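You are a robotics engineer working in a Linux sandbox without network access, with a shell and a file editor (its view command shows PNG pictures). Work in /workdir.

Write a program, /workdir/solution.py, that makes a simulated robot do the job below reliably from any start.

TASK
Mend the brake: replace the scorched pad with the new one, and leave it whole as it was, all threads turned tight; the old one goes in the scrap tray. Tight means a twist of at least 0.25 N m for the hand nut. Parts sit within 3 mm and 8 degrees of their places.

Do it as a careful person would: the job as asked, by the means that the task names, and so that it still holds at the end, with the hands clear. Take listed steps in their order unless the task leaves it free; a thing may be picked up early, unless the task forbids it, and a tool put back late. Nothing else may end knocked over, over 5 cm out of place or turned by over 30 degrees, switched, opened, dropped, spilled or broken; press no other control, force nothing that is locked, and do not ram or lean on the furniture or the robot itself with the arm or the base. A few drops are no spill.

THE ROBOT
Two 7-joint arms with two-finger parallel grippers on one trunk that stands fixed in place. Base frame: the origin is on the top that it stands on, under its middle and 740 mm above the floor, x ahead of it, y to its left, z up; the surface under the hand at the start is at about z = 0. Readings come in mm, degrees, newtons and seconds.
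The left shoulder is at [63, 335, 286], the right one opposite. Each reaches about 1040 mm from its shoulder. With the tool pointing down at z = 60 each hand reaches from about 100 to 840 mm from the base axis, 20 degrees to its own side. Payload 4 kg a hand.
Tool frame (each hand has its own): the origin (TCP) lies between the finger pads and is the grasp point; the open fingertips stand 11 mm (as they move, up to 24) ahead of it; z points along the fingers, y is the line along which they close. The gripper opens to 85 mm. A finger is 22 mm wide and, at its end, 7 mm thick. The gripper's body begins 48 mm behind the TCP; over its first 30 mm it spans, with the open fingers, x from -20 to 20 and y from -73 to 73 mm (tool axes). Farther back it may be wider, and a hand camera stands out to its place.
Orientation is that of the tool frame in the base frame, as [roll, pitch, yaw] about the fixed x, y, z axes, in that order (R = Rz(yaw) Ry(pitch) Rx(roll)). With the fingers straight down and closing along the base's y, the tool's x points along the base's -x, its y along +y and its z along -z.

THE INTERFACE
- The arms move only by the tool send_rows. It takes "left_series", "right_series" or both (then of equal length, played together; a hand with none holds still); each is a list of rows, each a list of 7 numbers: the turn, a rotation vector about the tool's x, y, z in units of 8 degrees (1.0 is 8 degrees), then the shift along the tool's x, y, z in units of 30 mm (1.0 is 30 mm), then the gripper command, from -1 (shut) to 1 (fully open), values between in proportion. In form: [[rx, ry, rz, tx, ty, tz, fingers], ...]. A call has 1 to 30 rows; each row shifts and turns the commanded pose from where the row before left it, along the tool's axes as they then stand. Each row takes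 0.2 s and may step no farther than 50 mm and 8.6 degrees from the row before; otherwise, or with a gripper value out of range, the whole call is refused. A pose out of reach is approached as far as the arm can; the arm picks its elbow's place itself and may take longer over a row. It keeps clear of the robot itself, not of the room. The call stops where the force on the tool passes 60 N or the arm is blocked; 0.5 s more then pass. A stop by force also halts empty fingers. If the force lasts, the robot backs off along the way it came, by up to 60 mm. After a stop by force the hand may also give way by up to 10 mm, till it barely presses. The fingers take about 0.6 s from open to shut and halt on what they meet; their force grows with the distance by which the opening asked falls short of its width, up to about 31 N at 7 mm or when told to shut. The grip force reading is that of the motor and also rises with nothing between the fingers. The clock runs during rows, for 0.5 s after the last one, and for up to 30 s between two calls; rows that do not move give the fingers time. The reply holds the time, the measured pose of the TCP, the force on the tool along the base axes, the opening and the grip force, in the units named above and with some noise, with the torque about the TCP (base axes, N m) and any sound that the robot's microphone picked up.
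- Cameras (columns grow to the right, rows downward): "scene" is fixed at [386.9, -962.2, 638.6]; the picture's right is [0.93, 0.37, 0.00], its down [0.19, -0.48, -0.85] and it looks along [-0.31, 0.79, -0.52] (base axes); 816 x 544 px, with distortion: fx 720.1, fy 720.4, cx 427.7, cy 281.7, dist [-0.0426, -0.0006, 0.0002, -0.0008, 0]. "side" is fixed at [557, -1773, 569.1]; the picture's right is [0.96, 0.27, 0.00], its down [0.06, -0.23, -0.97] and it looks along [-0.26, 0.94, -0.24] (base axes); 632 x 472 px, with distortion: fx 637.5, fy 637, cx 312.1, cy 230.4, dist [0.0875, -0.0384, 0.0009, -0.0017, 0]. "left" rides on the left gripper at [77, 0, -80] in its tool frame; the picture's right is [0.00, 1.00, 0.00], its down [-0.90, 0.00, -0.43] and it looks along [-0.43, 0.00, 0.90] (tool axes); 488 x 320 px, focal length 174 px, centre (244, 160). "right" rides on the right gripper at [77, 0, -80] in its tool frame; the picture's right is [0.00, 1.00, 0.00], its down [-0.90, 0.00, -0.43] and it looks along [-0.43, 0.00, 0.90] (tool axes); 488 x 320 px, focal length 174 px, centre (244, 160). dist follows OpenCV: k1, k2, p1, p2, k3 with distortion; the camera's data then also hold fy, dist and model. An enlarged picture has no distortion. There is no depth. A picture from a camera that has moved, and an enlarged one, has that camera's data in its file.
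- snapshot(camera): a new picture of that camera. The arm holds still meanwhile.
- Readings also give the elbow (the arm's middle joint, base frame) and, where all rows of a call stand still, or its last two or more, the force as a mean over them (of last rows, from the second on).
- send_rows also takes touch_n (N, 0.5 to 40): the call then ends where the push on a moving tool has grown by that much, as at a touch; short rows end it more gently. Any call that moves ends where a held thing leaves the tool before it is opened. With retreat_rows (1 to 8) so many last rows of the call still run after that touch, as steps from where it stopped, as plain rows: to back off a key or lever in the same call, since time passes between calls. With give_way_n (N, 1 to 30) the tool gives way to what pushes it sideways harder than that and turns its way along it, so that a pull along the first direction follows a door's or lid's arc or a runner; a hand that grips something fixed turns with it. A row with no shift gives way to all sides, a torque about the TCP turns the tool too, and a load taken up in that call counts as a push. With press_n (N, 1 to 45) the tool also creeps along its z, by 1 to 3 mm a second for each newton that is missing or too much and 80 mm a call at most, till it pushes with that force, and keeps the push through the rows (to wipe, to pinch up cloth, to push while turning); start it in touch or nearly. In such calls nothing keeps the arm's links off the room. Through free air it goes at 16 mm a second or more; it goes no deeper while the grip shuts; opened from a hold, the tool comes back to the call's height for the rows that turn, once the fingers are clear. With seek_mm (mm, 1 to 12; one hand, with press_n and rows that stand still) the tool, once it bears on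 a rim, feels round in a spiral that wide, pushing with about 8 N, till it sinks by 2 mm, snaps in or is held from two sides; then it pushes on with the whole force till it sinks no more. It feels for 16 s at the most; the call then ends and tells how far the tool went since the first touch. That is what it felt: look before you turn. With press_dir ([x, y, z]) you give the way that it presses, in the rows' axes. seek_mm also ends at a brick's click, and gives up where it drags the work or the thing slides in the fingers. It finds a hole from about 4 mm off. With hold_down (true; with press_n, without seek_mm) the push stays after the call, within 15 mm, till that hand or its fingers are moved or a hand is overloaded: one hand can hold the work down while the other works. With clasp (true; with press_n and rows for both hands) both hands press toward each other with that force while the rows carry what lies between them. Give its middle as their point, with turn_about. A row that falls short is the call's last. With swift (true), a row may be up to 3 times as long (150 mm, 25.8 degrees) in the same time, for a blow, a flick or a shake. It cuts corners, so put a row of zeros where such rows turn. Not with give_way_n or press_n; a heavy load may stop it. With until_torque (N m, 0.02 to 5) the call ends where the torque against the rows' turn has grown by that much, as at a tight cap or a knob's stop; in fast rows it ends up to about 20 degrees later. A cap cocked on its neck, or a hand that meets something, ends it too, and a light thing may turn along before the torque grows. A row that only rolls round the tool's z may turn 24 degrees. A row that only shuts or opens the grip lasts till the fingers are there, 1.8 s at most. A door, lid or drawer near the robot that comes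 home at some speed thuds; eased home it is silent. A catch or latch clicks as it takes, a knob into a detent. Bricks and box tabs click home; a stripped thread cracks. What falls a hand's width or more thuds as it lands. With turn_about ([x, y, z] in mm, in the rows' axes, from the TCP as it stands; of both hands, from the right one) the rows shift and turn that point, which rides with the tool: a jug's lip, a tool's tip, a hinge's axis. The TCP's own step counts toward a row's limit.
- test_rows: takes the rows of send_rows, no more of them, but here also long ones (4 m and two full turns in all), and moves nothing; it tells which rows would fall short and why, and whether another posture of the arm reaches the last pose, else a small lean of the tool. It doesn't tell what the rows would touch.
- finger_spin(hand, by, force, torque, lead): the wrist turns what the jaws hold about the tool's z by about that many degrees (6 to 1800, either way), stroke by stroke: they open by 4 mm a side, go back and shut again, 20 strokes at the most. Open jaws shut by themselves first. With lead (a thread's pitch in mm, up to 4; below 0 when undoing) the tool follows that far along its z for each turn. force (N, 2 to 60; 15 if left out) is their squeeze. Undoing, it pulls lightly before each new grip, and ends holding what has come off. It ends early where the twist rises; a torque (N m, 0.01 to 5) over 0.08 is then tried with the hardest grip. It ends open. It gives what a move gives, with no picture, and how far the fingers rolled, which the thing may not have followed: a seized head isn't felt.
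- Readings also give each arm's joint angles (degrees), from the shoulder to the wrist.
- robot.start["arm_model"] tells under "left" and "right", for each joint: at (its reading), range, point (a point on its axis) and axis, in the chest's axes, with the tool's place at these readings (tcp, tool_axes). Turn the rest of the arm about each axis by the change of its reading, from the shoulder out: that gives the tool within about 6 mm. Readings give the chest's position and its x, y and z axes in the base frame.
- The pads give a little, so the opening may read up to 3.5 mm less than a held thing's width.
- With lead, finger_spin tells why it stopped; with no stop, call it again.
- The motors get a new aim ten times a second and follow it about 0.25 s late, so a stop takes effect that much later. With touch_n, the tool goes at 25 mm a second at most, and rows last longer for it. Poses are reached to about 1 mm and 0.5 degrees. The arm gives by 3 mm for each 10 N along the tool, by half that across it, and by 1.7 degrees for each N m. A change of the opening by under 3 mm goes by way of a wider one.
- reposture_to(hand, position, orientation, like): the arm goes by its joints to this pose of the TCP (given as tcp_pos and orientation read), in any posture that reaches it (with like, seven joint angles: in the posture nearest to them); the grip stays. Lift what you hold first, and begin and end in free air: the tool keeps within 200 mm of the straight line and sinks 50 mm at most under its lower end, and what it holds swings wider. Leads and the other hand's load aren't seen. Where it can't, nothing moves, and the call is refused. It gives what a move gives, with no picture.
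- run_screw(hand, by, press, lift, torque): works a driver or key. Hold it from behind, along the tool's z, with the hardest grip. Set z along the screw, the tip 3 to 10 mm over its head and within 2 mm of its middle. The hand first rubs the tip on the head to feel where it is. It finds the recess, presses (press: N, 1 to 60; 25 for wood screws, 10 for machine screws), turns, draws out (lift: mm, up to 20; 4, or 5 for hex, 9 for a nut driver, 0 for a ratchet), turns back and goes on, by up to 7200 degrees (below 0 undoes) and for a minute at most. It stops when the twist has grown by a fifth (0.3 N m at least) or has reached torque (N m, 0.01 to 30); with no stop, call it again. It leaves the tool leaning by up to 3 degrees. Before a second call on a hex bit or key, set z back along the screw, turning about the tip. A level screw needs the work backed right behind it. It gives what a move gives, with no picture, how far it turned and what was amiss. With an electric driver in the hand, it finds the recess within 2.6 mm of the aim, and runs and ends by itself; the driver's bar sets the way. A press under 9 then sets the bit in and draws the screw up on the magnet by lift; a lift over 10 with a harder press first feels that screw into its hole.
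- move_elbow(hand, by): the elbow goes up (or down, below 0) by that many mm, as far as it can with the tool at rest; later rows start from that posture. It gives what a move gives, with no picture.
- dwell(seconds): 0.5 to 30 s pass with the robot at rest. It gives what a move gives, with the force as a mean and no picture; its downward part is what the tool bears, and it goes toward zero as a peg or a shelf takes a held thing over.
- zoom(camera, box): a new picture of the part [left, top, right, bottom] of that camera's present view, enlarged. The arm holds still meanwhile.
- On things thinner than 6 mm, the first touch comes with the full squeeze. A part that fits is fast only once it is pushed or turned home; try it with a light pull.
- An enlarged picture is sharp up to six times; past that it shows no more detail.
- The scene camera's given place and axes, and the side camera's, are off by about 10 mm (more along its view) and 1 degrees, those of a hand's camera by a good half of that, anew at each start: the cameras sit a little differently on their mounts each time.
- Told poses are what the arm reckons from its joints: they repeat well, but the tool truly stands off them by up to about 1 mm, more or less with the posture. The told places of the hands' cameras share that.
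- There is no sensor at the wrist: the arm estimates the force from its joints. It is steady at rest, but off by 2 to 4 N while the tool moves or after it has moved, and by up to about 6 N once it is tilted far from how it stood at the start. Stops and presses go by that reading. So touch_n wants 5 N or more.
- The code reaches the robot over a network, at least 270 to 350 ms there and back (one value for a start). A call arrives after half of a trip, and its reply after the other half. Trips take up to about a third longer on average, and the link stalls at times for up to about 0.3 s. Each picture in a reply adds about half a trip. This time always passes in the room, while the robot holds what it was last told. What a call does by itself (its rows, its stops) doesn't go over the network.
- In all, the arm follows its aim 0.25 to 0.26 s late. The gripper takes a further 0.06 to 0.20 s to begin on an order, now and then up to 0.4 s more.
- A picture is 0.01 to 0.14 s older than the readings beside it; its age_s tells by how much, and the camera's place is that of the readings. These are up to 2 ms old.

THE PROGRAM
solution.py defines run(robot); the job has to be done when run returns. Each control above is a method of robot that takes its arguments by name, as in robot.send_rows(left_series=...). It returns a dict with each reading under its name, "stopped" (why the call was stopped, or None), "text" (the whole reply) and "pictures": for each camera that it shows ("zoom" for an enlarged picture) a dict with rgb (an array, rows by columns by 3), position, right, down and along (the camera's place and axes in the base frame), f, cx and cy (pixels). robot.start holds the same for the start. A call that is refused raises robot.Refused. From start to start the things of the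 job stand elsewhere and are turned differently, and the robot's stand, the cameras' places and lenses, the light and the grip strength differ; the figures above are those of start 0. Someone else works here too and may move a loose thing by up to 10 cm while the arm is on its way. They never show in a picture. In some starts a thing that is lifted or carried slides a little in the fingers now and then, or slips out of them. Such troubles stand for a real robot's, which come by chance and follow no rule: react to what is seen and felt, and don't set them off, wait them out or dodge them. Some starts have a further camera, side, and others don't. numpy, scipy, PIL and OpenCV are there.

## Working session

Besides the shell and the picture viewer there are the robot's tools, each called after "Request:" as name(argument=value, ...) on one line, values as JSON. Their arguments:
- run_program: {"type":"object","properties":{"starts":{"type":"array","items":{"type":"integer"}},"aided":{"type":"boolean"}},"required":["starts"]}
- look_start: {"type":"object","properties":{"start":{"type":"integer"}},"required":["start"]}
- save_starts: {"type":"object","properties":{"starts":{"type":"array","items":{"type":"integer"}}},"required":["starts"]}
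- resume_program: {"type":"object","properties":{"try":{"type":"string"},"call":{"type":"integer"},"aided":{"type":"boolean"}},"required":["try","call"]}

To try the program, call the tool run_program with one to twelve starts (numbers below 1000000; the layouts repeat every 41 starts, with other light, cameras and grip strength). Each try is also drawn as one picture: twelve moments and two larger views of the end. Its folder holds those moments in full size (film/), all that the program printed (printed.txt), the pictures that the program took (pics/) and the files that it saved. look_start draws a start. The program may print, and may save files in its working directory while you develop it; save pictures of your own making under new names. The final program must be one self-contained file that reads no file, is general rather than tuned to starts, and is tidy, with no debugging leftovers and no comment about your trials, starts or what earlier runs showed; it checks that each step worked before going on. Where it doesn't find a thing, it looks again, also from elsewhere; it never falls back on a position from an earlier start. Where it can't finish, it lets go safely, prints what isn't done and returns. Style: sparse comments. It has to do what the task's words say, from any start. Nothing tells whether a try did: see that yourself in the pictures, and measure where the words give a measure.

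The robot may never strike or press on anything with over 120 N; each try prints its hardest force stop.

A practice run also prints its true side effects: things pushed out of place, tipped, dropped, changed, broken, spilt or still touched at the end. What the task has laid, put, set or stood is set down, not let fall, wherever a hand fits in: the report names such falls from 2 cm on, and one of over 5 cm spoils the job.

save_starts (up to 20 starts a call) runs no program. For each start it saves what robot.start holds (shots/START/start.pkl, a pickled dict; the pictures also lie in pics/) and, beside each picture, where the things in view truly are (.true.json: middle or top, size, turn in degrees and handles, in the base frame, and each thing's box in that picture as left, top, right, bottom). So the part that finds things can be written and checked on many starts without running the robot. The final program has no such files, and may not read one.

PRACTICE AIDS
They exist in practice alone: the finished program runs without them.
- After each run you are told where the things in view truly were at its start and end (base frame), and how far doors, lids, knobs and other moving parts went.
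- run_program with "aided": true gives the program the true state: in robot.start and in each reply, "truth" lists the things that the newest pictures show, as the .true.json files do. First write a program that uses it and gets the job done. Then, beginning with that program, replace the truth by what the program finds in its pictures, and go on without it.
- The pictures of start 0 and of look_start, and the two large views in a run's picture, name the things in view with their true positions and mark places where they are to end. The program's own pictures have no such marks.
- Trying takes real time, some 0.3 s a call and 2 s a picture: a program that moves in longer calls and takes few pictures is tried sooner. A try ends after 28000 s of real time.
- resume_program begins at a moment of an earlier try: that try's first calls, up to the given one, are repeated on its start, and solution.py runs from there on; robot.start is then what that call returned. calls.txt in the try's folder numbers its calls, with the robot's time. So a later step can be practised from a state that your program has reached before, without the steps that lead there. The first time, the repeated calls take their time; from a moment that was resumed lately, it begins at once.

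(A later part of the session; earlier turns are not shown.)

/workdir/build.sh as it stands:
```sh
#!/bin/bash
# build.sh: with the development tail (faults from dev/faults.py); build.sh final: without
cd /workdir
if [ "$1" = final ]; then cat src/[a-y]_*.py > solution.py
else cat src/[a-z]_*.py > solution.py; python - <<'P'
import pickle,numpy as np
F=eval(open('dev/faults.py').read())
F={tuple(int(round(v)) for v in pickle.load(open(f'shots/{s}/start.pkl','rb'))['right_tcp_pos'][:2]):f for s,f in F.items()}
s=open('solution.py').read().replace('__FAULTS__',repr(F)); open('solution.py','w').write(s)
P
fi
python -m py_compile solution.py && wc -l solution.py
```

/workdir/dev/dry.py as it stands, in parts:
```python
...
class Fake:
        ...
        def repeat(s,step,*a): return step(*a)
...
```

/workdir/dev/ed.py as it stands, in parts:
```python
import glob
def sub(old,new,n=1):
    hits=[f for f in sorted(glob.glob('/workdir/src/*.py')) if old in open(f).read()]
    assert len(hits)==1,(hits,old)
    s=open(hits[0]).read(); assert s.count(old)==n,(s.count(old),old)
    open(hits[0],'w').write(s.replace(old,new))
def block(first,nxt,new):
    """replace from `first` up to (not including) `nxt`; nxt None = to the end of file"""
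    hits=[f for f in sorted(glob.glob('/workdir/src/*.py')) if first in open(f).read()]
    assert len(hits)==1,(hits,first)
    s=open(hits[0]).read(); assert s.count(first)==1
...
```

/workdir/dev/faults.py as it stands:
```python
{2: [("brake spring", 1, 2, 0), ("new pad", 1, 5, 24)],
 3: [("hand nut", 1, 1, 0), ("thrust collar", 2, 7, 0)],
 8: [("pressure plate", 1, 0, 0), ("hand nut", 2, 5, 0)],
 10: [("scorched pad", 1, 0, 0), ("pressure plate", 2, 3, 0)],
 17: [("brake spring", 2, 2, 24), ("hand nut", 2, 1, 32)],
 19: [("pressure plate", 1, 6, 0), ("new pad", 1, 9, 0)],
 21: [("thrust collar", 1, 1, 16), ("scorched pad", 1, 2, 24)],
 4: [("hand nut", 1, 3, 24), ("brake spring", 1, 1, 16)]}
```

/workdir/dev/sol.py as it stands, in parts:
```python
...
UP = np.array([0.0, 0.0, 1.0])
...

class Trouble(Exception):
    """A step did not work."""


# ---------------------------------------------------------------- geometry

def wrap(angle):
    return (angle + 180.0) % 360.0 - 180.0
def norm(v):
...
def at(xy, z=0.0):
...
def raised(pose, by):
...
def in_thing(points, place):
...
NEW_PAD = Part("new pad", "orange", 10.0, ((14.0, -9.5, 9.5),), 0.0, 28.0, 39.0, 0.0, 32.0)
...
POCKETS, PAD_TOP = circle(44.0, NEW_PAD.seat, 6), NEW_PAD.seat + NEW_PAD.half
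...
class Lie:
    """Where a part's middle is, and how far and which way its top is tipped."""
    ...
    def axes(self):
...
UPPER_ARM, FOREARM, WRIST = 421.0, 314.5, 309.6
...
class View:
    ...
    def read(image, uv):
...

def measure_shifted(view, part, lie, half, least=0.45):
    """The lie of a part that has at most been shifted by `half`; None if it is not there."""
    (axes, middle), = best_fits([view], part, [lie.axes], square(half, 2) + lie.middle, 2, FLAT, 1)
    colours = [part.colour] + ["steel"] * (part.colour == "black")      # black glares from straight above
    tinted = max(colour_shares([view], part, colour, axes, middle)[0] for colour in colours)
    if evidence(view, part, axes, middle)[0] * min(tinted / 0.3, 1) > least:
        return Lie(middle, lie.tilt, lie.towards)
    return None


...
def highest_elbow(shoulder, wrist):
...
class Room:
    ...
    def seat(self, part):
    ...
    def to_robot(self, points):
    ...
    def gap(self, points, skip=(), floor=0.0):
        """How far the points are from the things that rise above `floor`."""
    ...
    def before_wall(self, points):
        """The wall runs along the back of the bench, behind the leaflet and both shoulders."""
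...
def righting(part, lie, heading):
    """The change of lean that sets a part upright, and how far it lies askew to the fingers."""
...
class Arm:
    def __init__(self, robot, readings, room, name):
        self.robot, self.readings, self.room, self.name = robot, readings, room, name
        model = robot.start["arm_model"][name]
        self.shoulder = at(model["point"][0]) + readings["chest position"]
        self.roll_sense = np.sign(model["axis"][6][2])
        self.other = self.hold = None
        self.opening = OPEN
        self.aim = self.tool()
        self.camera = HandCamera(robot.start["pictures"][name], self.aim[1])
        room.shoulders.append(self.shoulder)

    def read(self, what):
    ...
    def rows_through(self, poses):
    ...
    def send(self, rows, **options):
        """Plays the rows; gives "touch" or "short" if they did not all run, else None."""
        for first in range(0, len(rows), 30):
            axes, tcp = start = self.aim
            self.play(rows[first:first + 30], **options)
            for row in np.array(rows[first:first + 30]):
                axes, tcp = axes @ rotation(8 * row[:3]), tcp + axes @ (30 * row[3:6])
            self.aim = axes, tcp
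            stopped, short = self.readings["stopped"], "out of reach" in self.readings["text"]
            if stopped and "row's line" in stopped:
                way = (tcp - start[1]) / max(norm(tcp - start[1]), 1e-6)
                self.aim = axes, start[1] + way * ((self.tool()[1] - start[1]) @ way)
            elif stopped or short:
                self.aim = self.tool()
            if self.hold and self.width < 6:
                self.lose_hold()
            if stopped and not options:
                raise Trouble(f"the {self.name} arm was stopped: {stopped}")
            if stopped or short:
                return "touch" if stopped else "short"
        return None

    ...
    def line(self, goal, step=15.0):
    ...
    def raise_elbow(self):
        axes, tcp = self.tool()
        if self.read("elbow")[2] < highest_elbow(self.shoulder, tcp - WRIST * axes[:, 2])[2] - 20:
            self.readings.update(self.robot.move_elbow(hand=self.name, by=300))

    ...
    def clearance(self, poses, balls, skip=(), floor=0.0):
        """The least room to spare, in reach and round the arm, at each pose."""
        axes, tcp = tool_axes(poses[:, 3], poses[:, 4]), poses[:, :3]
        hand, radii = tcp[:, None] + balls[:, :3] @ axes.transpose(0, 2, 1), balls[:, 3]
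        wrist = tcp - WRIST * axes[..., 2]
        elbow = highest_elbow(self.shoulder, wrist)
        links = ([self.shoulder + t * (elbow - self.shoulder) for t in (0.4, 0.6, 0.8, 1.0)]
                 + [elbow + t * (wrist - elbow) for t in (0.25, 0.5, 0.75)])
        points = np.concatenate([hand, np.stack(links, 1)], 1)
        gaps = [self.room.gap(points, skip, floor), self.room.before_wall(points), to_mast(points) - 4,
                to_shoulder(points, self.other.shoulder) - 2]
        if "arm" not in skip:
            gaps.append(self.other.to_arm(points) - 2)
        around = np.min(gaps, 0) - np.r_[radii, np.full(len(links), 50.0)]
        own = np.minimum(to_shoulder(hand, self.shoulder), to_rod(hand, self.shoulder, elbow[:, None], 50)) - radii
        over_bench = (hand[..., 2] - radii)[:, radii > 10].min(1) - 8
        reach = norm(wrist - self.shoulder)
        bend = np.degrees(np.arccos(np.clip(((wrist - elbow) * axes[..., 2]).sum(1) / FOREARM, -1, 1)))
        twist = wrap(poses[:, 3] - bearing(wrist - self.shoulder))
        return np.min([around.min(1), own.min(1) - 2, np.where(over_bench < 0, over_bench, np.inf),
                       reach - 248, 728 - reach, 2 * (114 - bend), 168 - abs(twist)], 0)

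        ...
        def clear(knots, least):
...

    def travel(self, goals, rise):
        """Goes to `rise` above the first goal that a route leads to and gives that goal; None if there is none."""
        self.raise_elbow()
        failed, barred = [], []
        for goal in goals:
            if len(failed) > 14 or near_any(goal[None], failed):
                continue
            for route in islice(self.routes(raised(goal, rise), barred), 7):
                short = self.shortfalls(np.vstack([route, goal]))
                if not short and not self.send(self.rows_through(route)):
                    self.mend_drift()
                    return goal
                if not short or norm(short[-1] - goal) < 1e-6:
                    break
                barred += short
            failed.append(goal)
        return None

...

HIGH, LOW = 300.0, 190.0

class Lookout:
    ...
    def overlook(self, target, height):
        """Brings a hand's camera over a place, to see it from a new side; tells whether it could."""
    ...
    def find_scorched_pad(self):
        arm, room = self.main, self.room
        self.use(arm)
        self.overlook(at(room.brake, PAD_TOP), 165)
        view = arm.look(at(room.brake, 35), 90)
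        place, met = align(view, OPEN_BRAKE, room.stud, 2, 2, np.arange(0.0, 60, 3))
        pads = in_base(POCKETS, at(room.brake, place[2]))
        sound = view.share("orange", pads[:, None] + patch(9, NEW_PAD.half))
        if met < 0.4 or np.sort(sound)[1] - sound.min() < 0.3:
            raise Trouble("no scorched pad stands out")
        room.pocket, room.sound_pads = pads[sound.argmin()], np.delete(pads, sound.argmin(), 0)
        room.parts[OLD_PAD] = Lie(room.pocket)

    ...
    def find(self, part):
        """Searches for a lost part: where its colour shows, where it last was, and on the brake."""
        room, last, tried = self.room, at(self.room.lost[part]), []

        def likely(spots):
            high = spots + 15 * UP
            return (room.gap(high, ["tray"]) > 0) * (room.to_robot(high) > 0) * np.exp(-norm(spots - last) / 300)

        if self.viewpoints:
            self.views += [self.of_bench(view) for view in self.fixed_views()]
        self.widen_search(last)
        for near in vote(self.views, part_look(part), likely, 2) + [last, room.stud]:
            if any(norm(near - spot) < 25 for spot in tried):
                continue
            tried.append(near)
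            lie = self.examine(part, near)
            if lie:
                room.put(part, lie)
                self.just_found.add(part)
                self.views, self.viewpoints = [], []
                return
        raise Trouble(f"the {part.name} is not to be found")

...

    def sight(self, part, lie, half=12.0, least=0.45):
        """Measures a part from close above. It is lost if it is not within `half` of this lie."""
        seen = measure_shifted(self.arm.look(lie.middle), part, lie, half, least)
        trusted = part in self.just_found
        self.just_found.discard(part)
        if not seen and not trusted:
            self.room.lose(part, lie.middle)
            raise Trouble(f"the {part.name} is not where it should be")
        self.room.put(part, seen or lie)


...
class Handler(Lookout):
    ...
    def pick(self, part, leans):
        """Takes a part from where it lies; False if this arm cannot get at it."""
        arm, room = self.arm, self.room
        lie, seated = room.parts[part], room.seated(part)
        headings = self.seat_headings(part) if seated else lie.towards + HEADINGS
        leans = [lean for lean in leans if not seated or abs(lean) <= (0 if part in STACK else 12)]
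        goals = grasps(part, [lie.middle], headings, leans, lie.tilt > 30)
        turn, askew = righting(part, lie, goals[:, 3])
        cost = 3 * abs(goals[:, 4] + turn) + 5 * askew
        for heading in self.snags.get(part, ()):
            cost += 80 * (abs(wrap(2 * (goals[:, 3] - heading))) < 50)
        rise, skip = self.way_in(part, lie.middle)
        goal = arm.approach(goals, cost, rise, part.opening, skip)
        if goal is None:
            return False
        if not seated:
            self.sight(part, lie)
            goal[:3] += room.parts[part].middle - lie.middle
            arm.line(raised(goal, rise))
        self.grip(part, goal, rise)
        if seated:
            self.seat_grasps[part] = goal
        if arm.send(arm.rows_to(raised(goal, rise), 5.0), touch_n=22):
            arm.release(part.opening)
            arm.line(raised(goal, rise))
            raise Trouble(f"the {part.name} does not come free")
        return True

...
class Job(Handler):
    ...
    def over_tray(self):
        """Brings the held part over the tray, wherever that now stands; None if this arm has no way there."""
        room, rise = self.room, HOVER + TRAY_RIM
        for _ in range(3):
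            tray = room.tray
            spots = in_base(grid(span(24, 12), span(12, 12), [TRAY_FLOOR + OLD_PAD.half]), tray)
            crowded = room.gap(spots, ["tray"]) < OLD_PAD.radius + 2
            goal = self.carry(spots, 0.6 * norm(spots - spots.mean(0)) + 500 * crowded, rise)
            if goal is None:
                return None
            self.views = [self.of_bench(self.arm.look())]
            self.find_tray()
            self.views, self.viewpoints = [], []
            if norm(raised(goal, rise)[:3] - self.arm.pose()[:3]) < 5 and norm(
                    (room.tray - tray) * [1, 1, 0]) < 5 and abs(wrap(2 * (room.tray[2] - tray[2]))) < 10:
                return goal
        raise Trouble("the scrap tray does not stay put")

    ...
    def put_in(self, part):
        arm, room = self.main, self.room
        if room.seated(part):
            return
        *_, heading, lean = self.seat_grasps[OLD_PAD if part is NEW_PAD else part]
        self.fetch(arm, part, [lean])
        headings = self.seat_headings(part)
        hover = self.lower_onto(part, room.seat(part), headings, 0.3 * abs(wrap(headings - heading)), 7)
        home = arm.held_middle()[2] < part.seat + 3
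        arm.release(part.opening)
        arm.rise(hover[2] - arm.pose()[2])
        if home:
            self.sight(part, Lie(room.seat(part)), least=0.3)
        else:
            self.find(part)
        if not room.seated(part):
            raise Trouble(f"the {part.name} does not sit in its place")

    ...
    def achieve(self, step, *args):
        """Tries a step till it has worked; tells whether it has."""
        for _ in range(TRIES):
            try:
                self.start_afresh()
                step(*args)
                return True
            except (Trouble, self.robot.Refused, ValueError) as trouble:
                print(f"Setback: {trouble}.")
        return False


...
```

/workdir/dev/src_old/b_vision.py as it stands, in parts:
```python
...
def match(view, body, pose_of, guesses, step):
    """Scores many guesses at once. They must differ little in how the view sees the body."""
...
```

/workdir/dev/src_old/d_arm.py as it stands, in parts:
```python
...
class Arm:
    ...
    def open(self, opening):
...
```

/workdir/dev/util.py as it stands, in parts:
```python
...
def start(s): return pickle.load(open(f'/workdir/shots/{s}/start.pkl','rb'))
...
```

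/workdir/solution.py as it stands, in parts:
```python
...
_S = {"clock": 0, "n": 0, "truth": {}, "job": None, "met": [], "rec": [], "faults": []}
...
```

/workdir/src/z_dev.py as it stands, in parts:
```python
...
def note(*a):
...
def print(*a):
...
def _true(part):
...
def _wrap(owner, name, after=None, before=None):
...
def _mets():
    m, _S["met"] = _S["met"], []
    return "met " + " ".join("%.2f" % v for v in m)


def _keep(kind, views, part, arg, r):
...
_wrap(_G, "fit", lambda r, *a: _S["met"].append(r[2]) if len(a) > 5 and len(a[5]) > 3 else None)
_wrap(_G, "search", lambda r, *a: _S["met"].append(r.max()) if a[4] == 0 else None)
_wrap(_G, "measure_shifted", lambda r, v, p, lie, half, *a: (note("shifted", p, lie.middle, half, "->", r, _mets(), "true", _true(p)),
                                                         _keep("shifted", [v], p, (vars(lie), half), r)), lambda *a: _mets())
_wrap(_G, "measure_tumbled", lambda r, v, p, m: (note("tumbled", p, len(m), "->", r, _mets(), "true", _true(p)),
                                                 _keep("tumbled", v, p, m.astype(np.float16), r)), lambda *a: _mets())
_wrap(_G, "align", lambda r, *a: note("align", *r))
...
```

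View /workdir/pics/t.png

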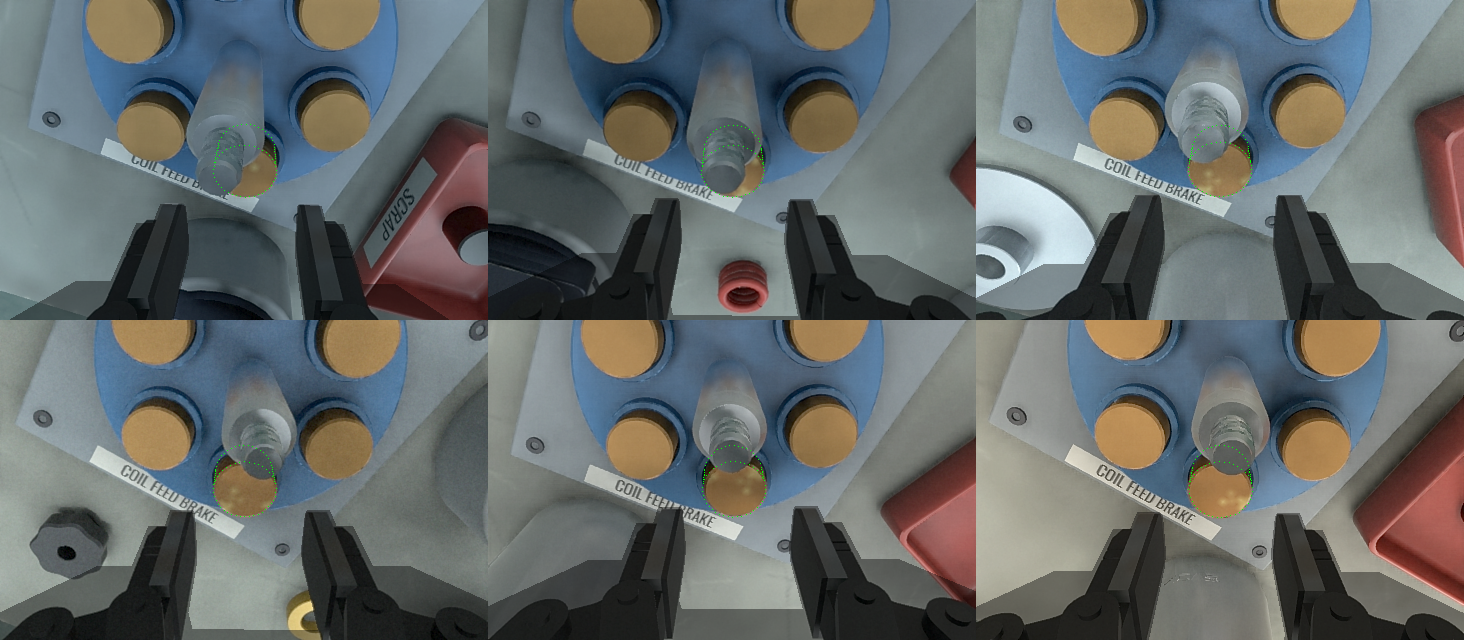

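```bash
cd /workdir/dev && cat > t_elb.py <<'P'
from util import *
import re,os
from scipy.spatial.transform import Rotation as R
for d in sorted(glob.glob('../runs/'+sys.argv[1])):
    L=open(d+'/log.txt').read().split('\n'); s=int(d.split('start')[-1])%41
    m=[l for l in L if ' room ' in l][0]; nums=[float(x) for x in re.findall(r'-?\d+\.?\d*',m.split('room')[1])]
    brake=np.array(nums[:3]); reach=nums[6:10]
    st=start(s); sh={k[0]:at(st['arm_model'][k]['point'][0])+st['chest position'] for k in('left','right')}
    out={'l':[],'r':[]}; n0=int(m[1:].split()[0])
    for l in L:
        g=re.match(r'\[(\d+) \d+\] +send (\w) .*?\[([-\d., ]+)\] \[([-\d. ]+)\] F',l)
        if not g: continue
        p=np.array(eval(g[3])); A=R.from_euler('xyz',[float(x) for x in g[4].split()],degrees=True).as_matrix()
        e=highest_elbow(sh[g[2]],p-WRIST*A[:,2]); out[g[2]].append((int(g[1]),in_thing(e,brake)[1]))
    print(os.path.basename(d),'yaw %.0f reach %.0f'%(brake[2],reach[1]),*['| %s sh %.0f pre %.0f post %.0f'%(k,in_thing(sh[k],brake)[1],max([y for n,y in v if n<=n0]),max([y for n,y in v if n>n0] or [0])) for k,v in out.items()])
P
python t_elb.py '01[56]_*'
```

```text
015_start0 yaw -46 reach 396 | l sh 324 pre 306 post 317 | r sh -139 pre -146 post 0
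015_start1 yaw -45 reach 471 | l sh 324 pre 305 post 326 | r sh -139 pre -143 post 55
015_start11 yaw -45 reach 405 | l sh 322 pre 300 post 280 | r sh -142 pre -153 post 0
015_start12 yaw -90 reach 470 | l sh -88 pre -58 post 0 | r sh -90 pre -43 post 61
015_start13 yaw -45 reach 395 | l sh 321 pre 290 post 319 | r sh -144 pre -176 post 64
015_start28 yaw -135 reach 412 | l sh -139 pre -142 post 0 | r sh 329 pre 308 post 272
015_start5 yaw -46 reach 465 | l sh 317 pre 287 post 343 | r sh -144 pre -148 post 0
015_start7 yaw 225 reach 456 | l sh -138 pre -191 post 0 | r sh 328 pre 284 post 271
016_start10 yaw -90 reach 366 | l sh -89 pre -35 post 60 | r sh -91 pre -62 post 0
016_start17 yaw 90 reach 354 | l sh 39 pre 23 post 65 | r sh 34 pre 83 post 0
016_start19 yaw -90 reach 486 | l sh -89 pre -46 post 64 | r sh -91 pre 39 post 0
016_start2 yaw -90 reach 464 | l sh -92 pre 56 post 55 | r sh -90 pre -70 post 107
016_start21 yaw -45 reach 370 | l sh 325 pre 287 post 311 | r sh -141 pre -152 post -163
016_start3 yaw 90 reach 404 | l sh -10 pre -6 post 65 | r sh -10 pre 36 post 0
016_start4 yaw -46 reach 478 | l sh 318 pre 288 post 409 | r sh -142 pre -156 post 0
016_start8 yaw -90 reach 458 | l sh -89 pre 72 post 0 | r sh -89 pre -69 post 88
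```

```bash
cd /workdir/dev && python - <<'P'
from ed import *
# tray tolerance
sub('''            if norm(raised(goal, rise)[:3] - self.arm.pose()[:3]) < 5 and norm(
                    (room.tray - tray) * [1, 1, 0]) < 5 and abs(wrap(2 * (room.tray[2] - tray[2]))) < 10:
                return goal
''','''            still_over = norm(raised(goal, rise)[:3] - self.arm.pose()[:3]) < 5
            if still_over and norm(at(room.tray - tray)) < 9 and abs(wrap(2 * (room.tray[2] - tray[2]))) < 20:
                return goal
''')
# elbow
sub('''        if self.read("elbow")[2] < highest_elbow(self.shoulder, tcp - WRIST * axes[:, 2])[2] - 20:''',
'''        if norm(self.read("elbow") - highest_elbow(self.shoulder, tcp - WRIST * axes[:, 2])) > 70:''')
sub('''        reach = norm(wrist - self.shoulder)
        bend =''','''        sway = self.room.before_wall(elbow) - min(120, self.room.before_wall(self.shoulder) - 35)
        reach = norm(wrist - self.shoulder)
        bend =''')
sub('''np.where(over_bench < 0, over_bench, np.inf),
                       reach - 248,''','''np.where(over_bench < 0, over_bench, np.inf),
                       sway, reach - 248,''')
# blocked arm
sub('''class Trouble(Exception):
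    """A step did not work."""
''','''class Trouble(Exception):
    """A step did not work."""


class Blocked(Trouble):
    """An arm met something that it should not have."""
''')
sub('''raise Trouble(f"the {self.name} arm was stopped: {stopped}")''','''raise Blocked(f"the {self.name} arm was stopped: {stopped}")''')
sub('''        self.other = self.hold = None
''','''        self.other = self.hold = None
        self.blocked_at = []
''')
sub('''    def travel(self, goals, rise):''','''    def follow(self, route):
        """Tells whether the arm got through. Where it is blocked, it goes back a little and shuns that place."""
        passed = np.vstack([self.pose(self.aim), route])
        try:
            return not self.send(self.rows_through(route))
        except Blocked:
            off = passed - self.pose()
            here = (norm(off[:, :3]) + 5 * norm(wrap(off[:, 3:]))).argmin()
            self.blocked_at.append(passed[here])
            for pose in passed[:here][::-1][:3]:
                self.line(pose)
            raise

    def travel(self, goals, rise):''')
sub('''        failed, barred = [], []
''','''        failed, barred = list(self.blocked_at), list(self.blocked_at)
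''')
sub('''if not short and not self.send(self.rows_through(route)):''','''if not short and self.follow(route):''')
# trust
sub('''                step(*args)
                return True
            except (Trouble, self.robot.Refused, ValueError) as trouble:''','''                step(*args)
                self.just_found.clear()
                return True
            except Exception as trouble:''')
# searched places
sub('''        room, last, tried = self.room, at(self.room.lost[part]), []

        def likely(spots):
            high = spots + 15 * UP
            return (room.gap(high, ["tray"]) > 0) * (room.to_robot(high) > 0) * np.exp(-norm(spots - last) / 300)
''','''        room, last, tried = self.room, at(self.room.lost[part]), []

        def likely(spots):
            high = spots + 15 * UP
            vacant = (room.gap(high, ["tray"]) > 0) & (room.to_robot(high) > 0)
            visits = sum(norm(spots - seen * [1, 1, 0]) < 35 for seen, _ in self.viewpoints)
            return vacant * np.exp(-norm(spots - last) / 300) * 0.7 ** visits
''')
# seated pad seen from above
sub('''def measure_shifted(view, part, lie, half, least=0.45):''','''def measure_shifted(view, part, lie, half):''')
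sub('''min(tinted / 0.3, 1) > least:''','''min(tinted / 0.3, 1) > 0.42:''')
sub('''    def sight(self, part, lie, half=12.0, least=0.45):''','''    def sight(self, part, lie, half=12.0):''')
sub('''part, lie, half, least)
''','''part, lie, half)
''')
sub('''        if home:
            self.sight(part, Lie(room.seat(part)), least=0.3)
''','''        if part is NEW_PAD:
            self.overlook(room.pocket, NEAR)
        if home:
            self.sight(part, Lie(room.seat(part)))
''')
sub('''HIGH, LOW = 300.0, 190.0''','''HIGH, LOW, NEAR = 300.0, 190.0, 165.0''')
sub('''at(room.brake, PAD_TOP), 165)''','''at(room.brake, PAD_TOP), NEAR)''')
# shallow grasp
sub('''        turn, askew = righting(part, lie, goals[:, 3])
        cost = 3 * abs(goals[:, 4] + turn) + 5 * askew
''','''        shallow = np.repeat([0.0, 5.0] if lie.tilt > 30 else [0.0], len(goals))
        goals = np.resize(goals, (len(shallow), 5)) + np.outer(shallow, np.eye(5)[2])
        turn, askew = righting(part, lie, goals[:, 3])
        cost = 3 * abs(goals[:, 4] + turn) + 5 * askew + 20 * shallow
''')
sub('''lambda r, v, p, m: (note("tumbled", p, len(m), "->", r, _mets(), "true", _true(p)),
                                                 _keep("tumbled", v, p, m.astype(np.float16), r))''','''lambda r, v, p, m: (note("tumbled", p, len(m), "->", len(r), *r[:2], _mets(), "true", _true(p)),
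                                                 _keep("tumbled", v, p, m.astype(np.float16), r and r[0]))''')
sub('''_wrap(_G, "search", lambda r, *a: _S["met"].append(r.max()) if a[4] == 0 else None)''','''_wrap(_G, "evidence", lambda r, *a: _S["met"].extend(r))''')
sub('''for v in m)''','''for v in m[:8])''')
P
grep -n "viewpoints" ../src/*.py; ./L 016_start21 160 200 200 | head -60
```

```text
../src/e_look.py:18:        self.viewpoints = []
../src/e_look.py:44:                self.viewpoints.append((target, tcp + axes @ HAND_CAMERA))
../src/e_look.py:63:        for seen, eye in self.viewpoints:
../src/e_look.py:184:            visits = sum(norm(spots - seen * [1, 1, 0]) < 35 for seen, _ in self.viewpoints)
../src/e_look.py:187:        if self.viewpoints:
../src/e_look.py:198:                self.views, self.viewpoints = [], []
../src/f_job.py:337:            self.views, self.viewpoints = [], []
[160 328] send l 5 [238.2, -139.5, 190.1] [179.9 0.1 -59.8] F [0.2, 0.0, -0.8] w 38.80 
[161 328] tumbled scorched pad 4701 -> [ 251. -171.3 21.7] tilt 21/-127 met 0.58 0.63 0.52 0.61 0.64 0.48 0.52 0.62 0.37 0.56 0.41 0.58 true ([62.0, -270.0, 14.0], 90, 125.0)
[163 332] send l 4 [145.4, -189.8, 190.4] [-179.9 0.1 -90. ] F [1.4, 0.3, -0.4] w 38.80 
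[166 336] send l 8 [26.1, -149.8, 189.4] [-179.8 0.2 -120. ] F [1.1, 2.1, -1.1] w 38.80 
[167 336] tumbled scorched pad 2785 -> None met 0.48 0.36 0.54 0.29 0.53 0.26 0.38 0.38 0.48 0.38 0.57 0.25 true ([62.0, -270.0, 14.0], 90, 125.0)
[169 340] send l 5 [152.0, -138.8, 190.5] [-180. -0.1 -89.8] F [-0.5, 0.1, -0.1] w 38.80 
[172 345] send l 13 [71.8, -18.4, 189.5] [179.7 0.1 0. ] F [-0.5, 0.1, -0.4] w 38.80 
[173 345] tumbled scorched pad 7070 -> None met 0.33 0.11 0.23 0.43 0.64 0.19 0.24 0.55 0.23 0.46 0.51 0.19 true ([62.0, -270.0, 14.0], 90, 125.0)
[175 353] send l 25 [109.7, 19.0, 189.9] [-179.8 0.2 179.9] F [0.6, -0.3, 0.6] w 38.80 
[178 358] send l 12 [230.8, -100.6, 189.7] [179.8 -0.1 -90. ] F [0.6, -0.1, -1.0] w 38.80 
[179 358] tumbled scorched pad 7421 -> None met 0.40 0.19 0.33 0.31 0.38 0.36 0.26 0.32 0.39 0.32 0.12 0.46 true ([62.0, -270.0, 14.0], 90, 125.0)
[179 358] PRINT Setback: the scorched pad is not to be found.
[183 367] send l 23 [-87.8, -258.8, 300.0] [-180. -0.1 -59.9] F [-1.3, -0.2, -0.6] w 38.80 
[184 367] vote 6 [array([ 66., -264.]), array([ 198., -180.])]
[186 372] send l 11 [66.6, -103.7, 189.5] [179.8 0. 0.1] F [0.8, 0.7, 0.0] w 38.80 
[189 377] send l 16 [-54.3, -224.7, 190.0] [-179.9 0. -89.8] F [0.2, -0.4, -0.6] w 38.80 
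[190 377] tumbled scorched pad 2951 -> [ 62.1 -271.5 13.5] tilt 27/176 met 0.55 0.53 0.55 0.53 0.43 0.40 0.62 0.52 0.49 0.59 0.64 0.51 true ([62.0, -270.0, 14.0], 90, 125.0)
[191 377] test: left hand would fall short: row 24 (row 24: the arm would meet the robot's body; short by 12.0 mm and 6.0 degrees; another posture of the arm reaches the last pose)
[192 377] test: left hand would fall short: row 10 (row 10: the arm would meet the other arm; short by 4.0 mm and 5.0 degrees; another posture of the arm reaches the last pose)
[193 377] test: left hand would fall short: row 24 (row 24: the arm would meet the other arm; short by 8.0 mm and 3.0 degrees; another posture of the arm reaches the last pose)
[194 377] test: left hand would fall short: row 14, 15, 16 (row 14: the arm would meet the robot's body; short by 5.0 mm and 3.0 degrees; another posture of the arm reaches the last pose
[195 377] test: left hand would fall short: row 24, 25 (row 24: the arm would meet the robot's body; short by 8.0 mm and 3.0 degrees; another posture of the arm reaches the last pose)
[196 377] test: left hand would fall short: row 15, 16 (row 15: the arm would meet the robot's body; short by 18.0 mm and 12.0 degrees; another posture of the arm reaches the last pose)
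[197 377] test: left hand would fall short: row 10, 11, 12, 13, 14, 15, 18, 19, 20, 21, 22, 23, 24 (row 10: the arm would meet the other arm; short by 4.0 mm and 5.0 degrees; another pos
[198 377] test: left hand would fall short: row 24, 25, 26, 27, 28 (row 24: the arm would meet the other arm; short by 12.0 mm and 5.0 degrees; another posture of the arm reaches the las
[199 377] test: left hand would fall short: row 24 (row 24: the arm would meet the robot's body; short by 12.0 mm and 6.0 degrees; another posture of the arm reaches the last pose)
[200 377] test: left hand would fall short: row 10 (row 10: the arm would meet the other arm; short by 4.0 mm and 5.0 degrees; another posture of the arm reaches the last pose)
```

```bash
cd /workdir/dev && python - <<'P'
from ed import *
sub('''                self.just_found.clear()
''','''                self.just_found, self.viewpoints = set(), []
''')
P
cp faults.py faults_a.py; echo '{}' > faults.py; cd .. && ./build.sh
```

```text
1993 solution.py
```

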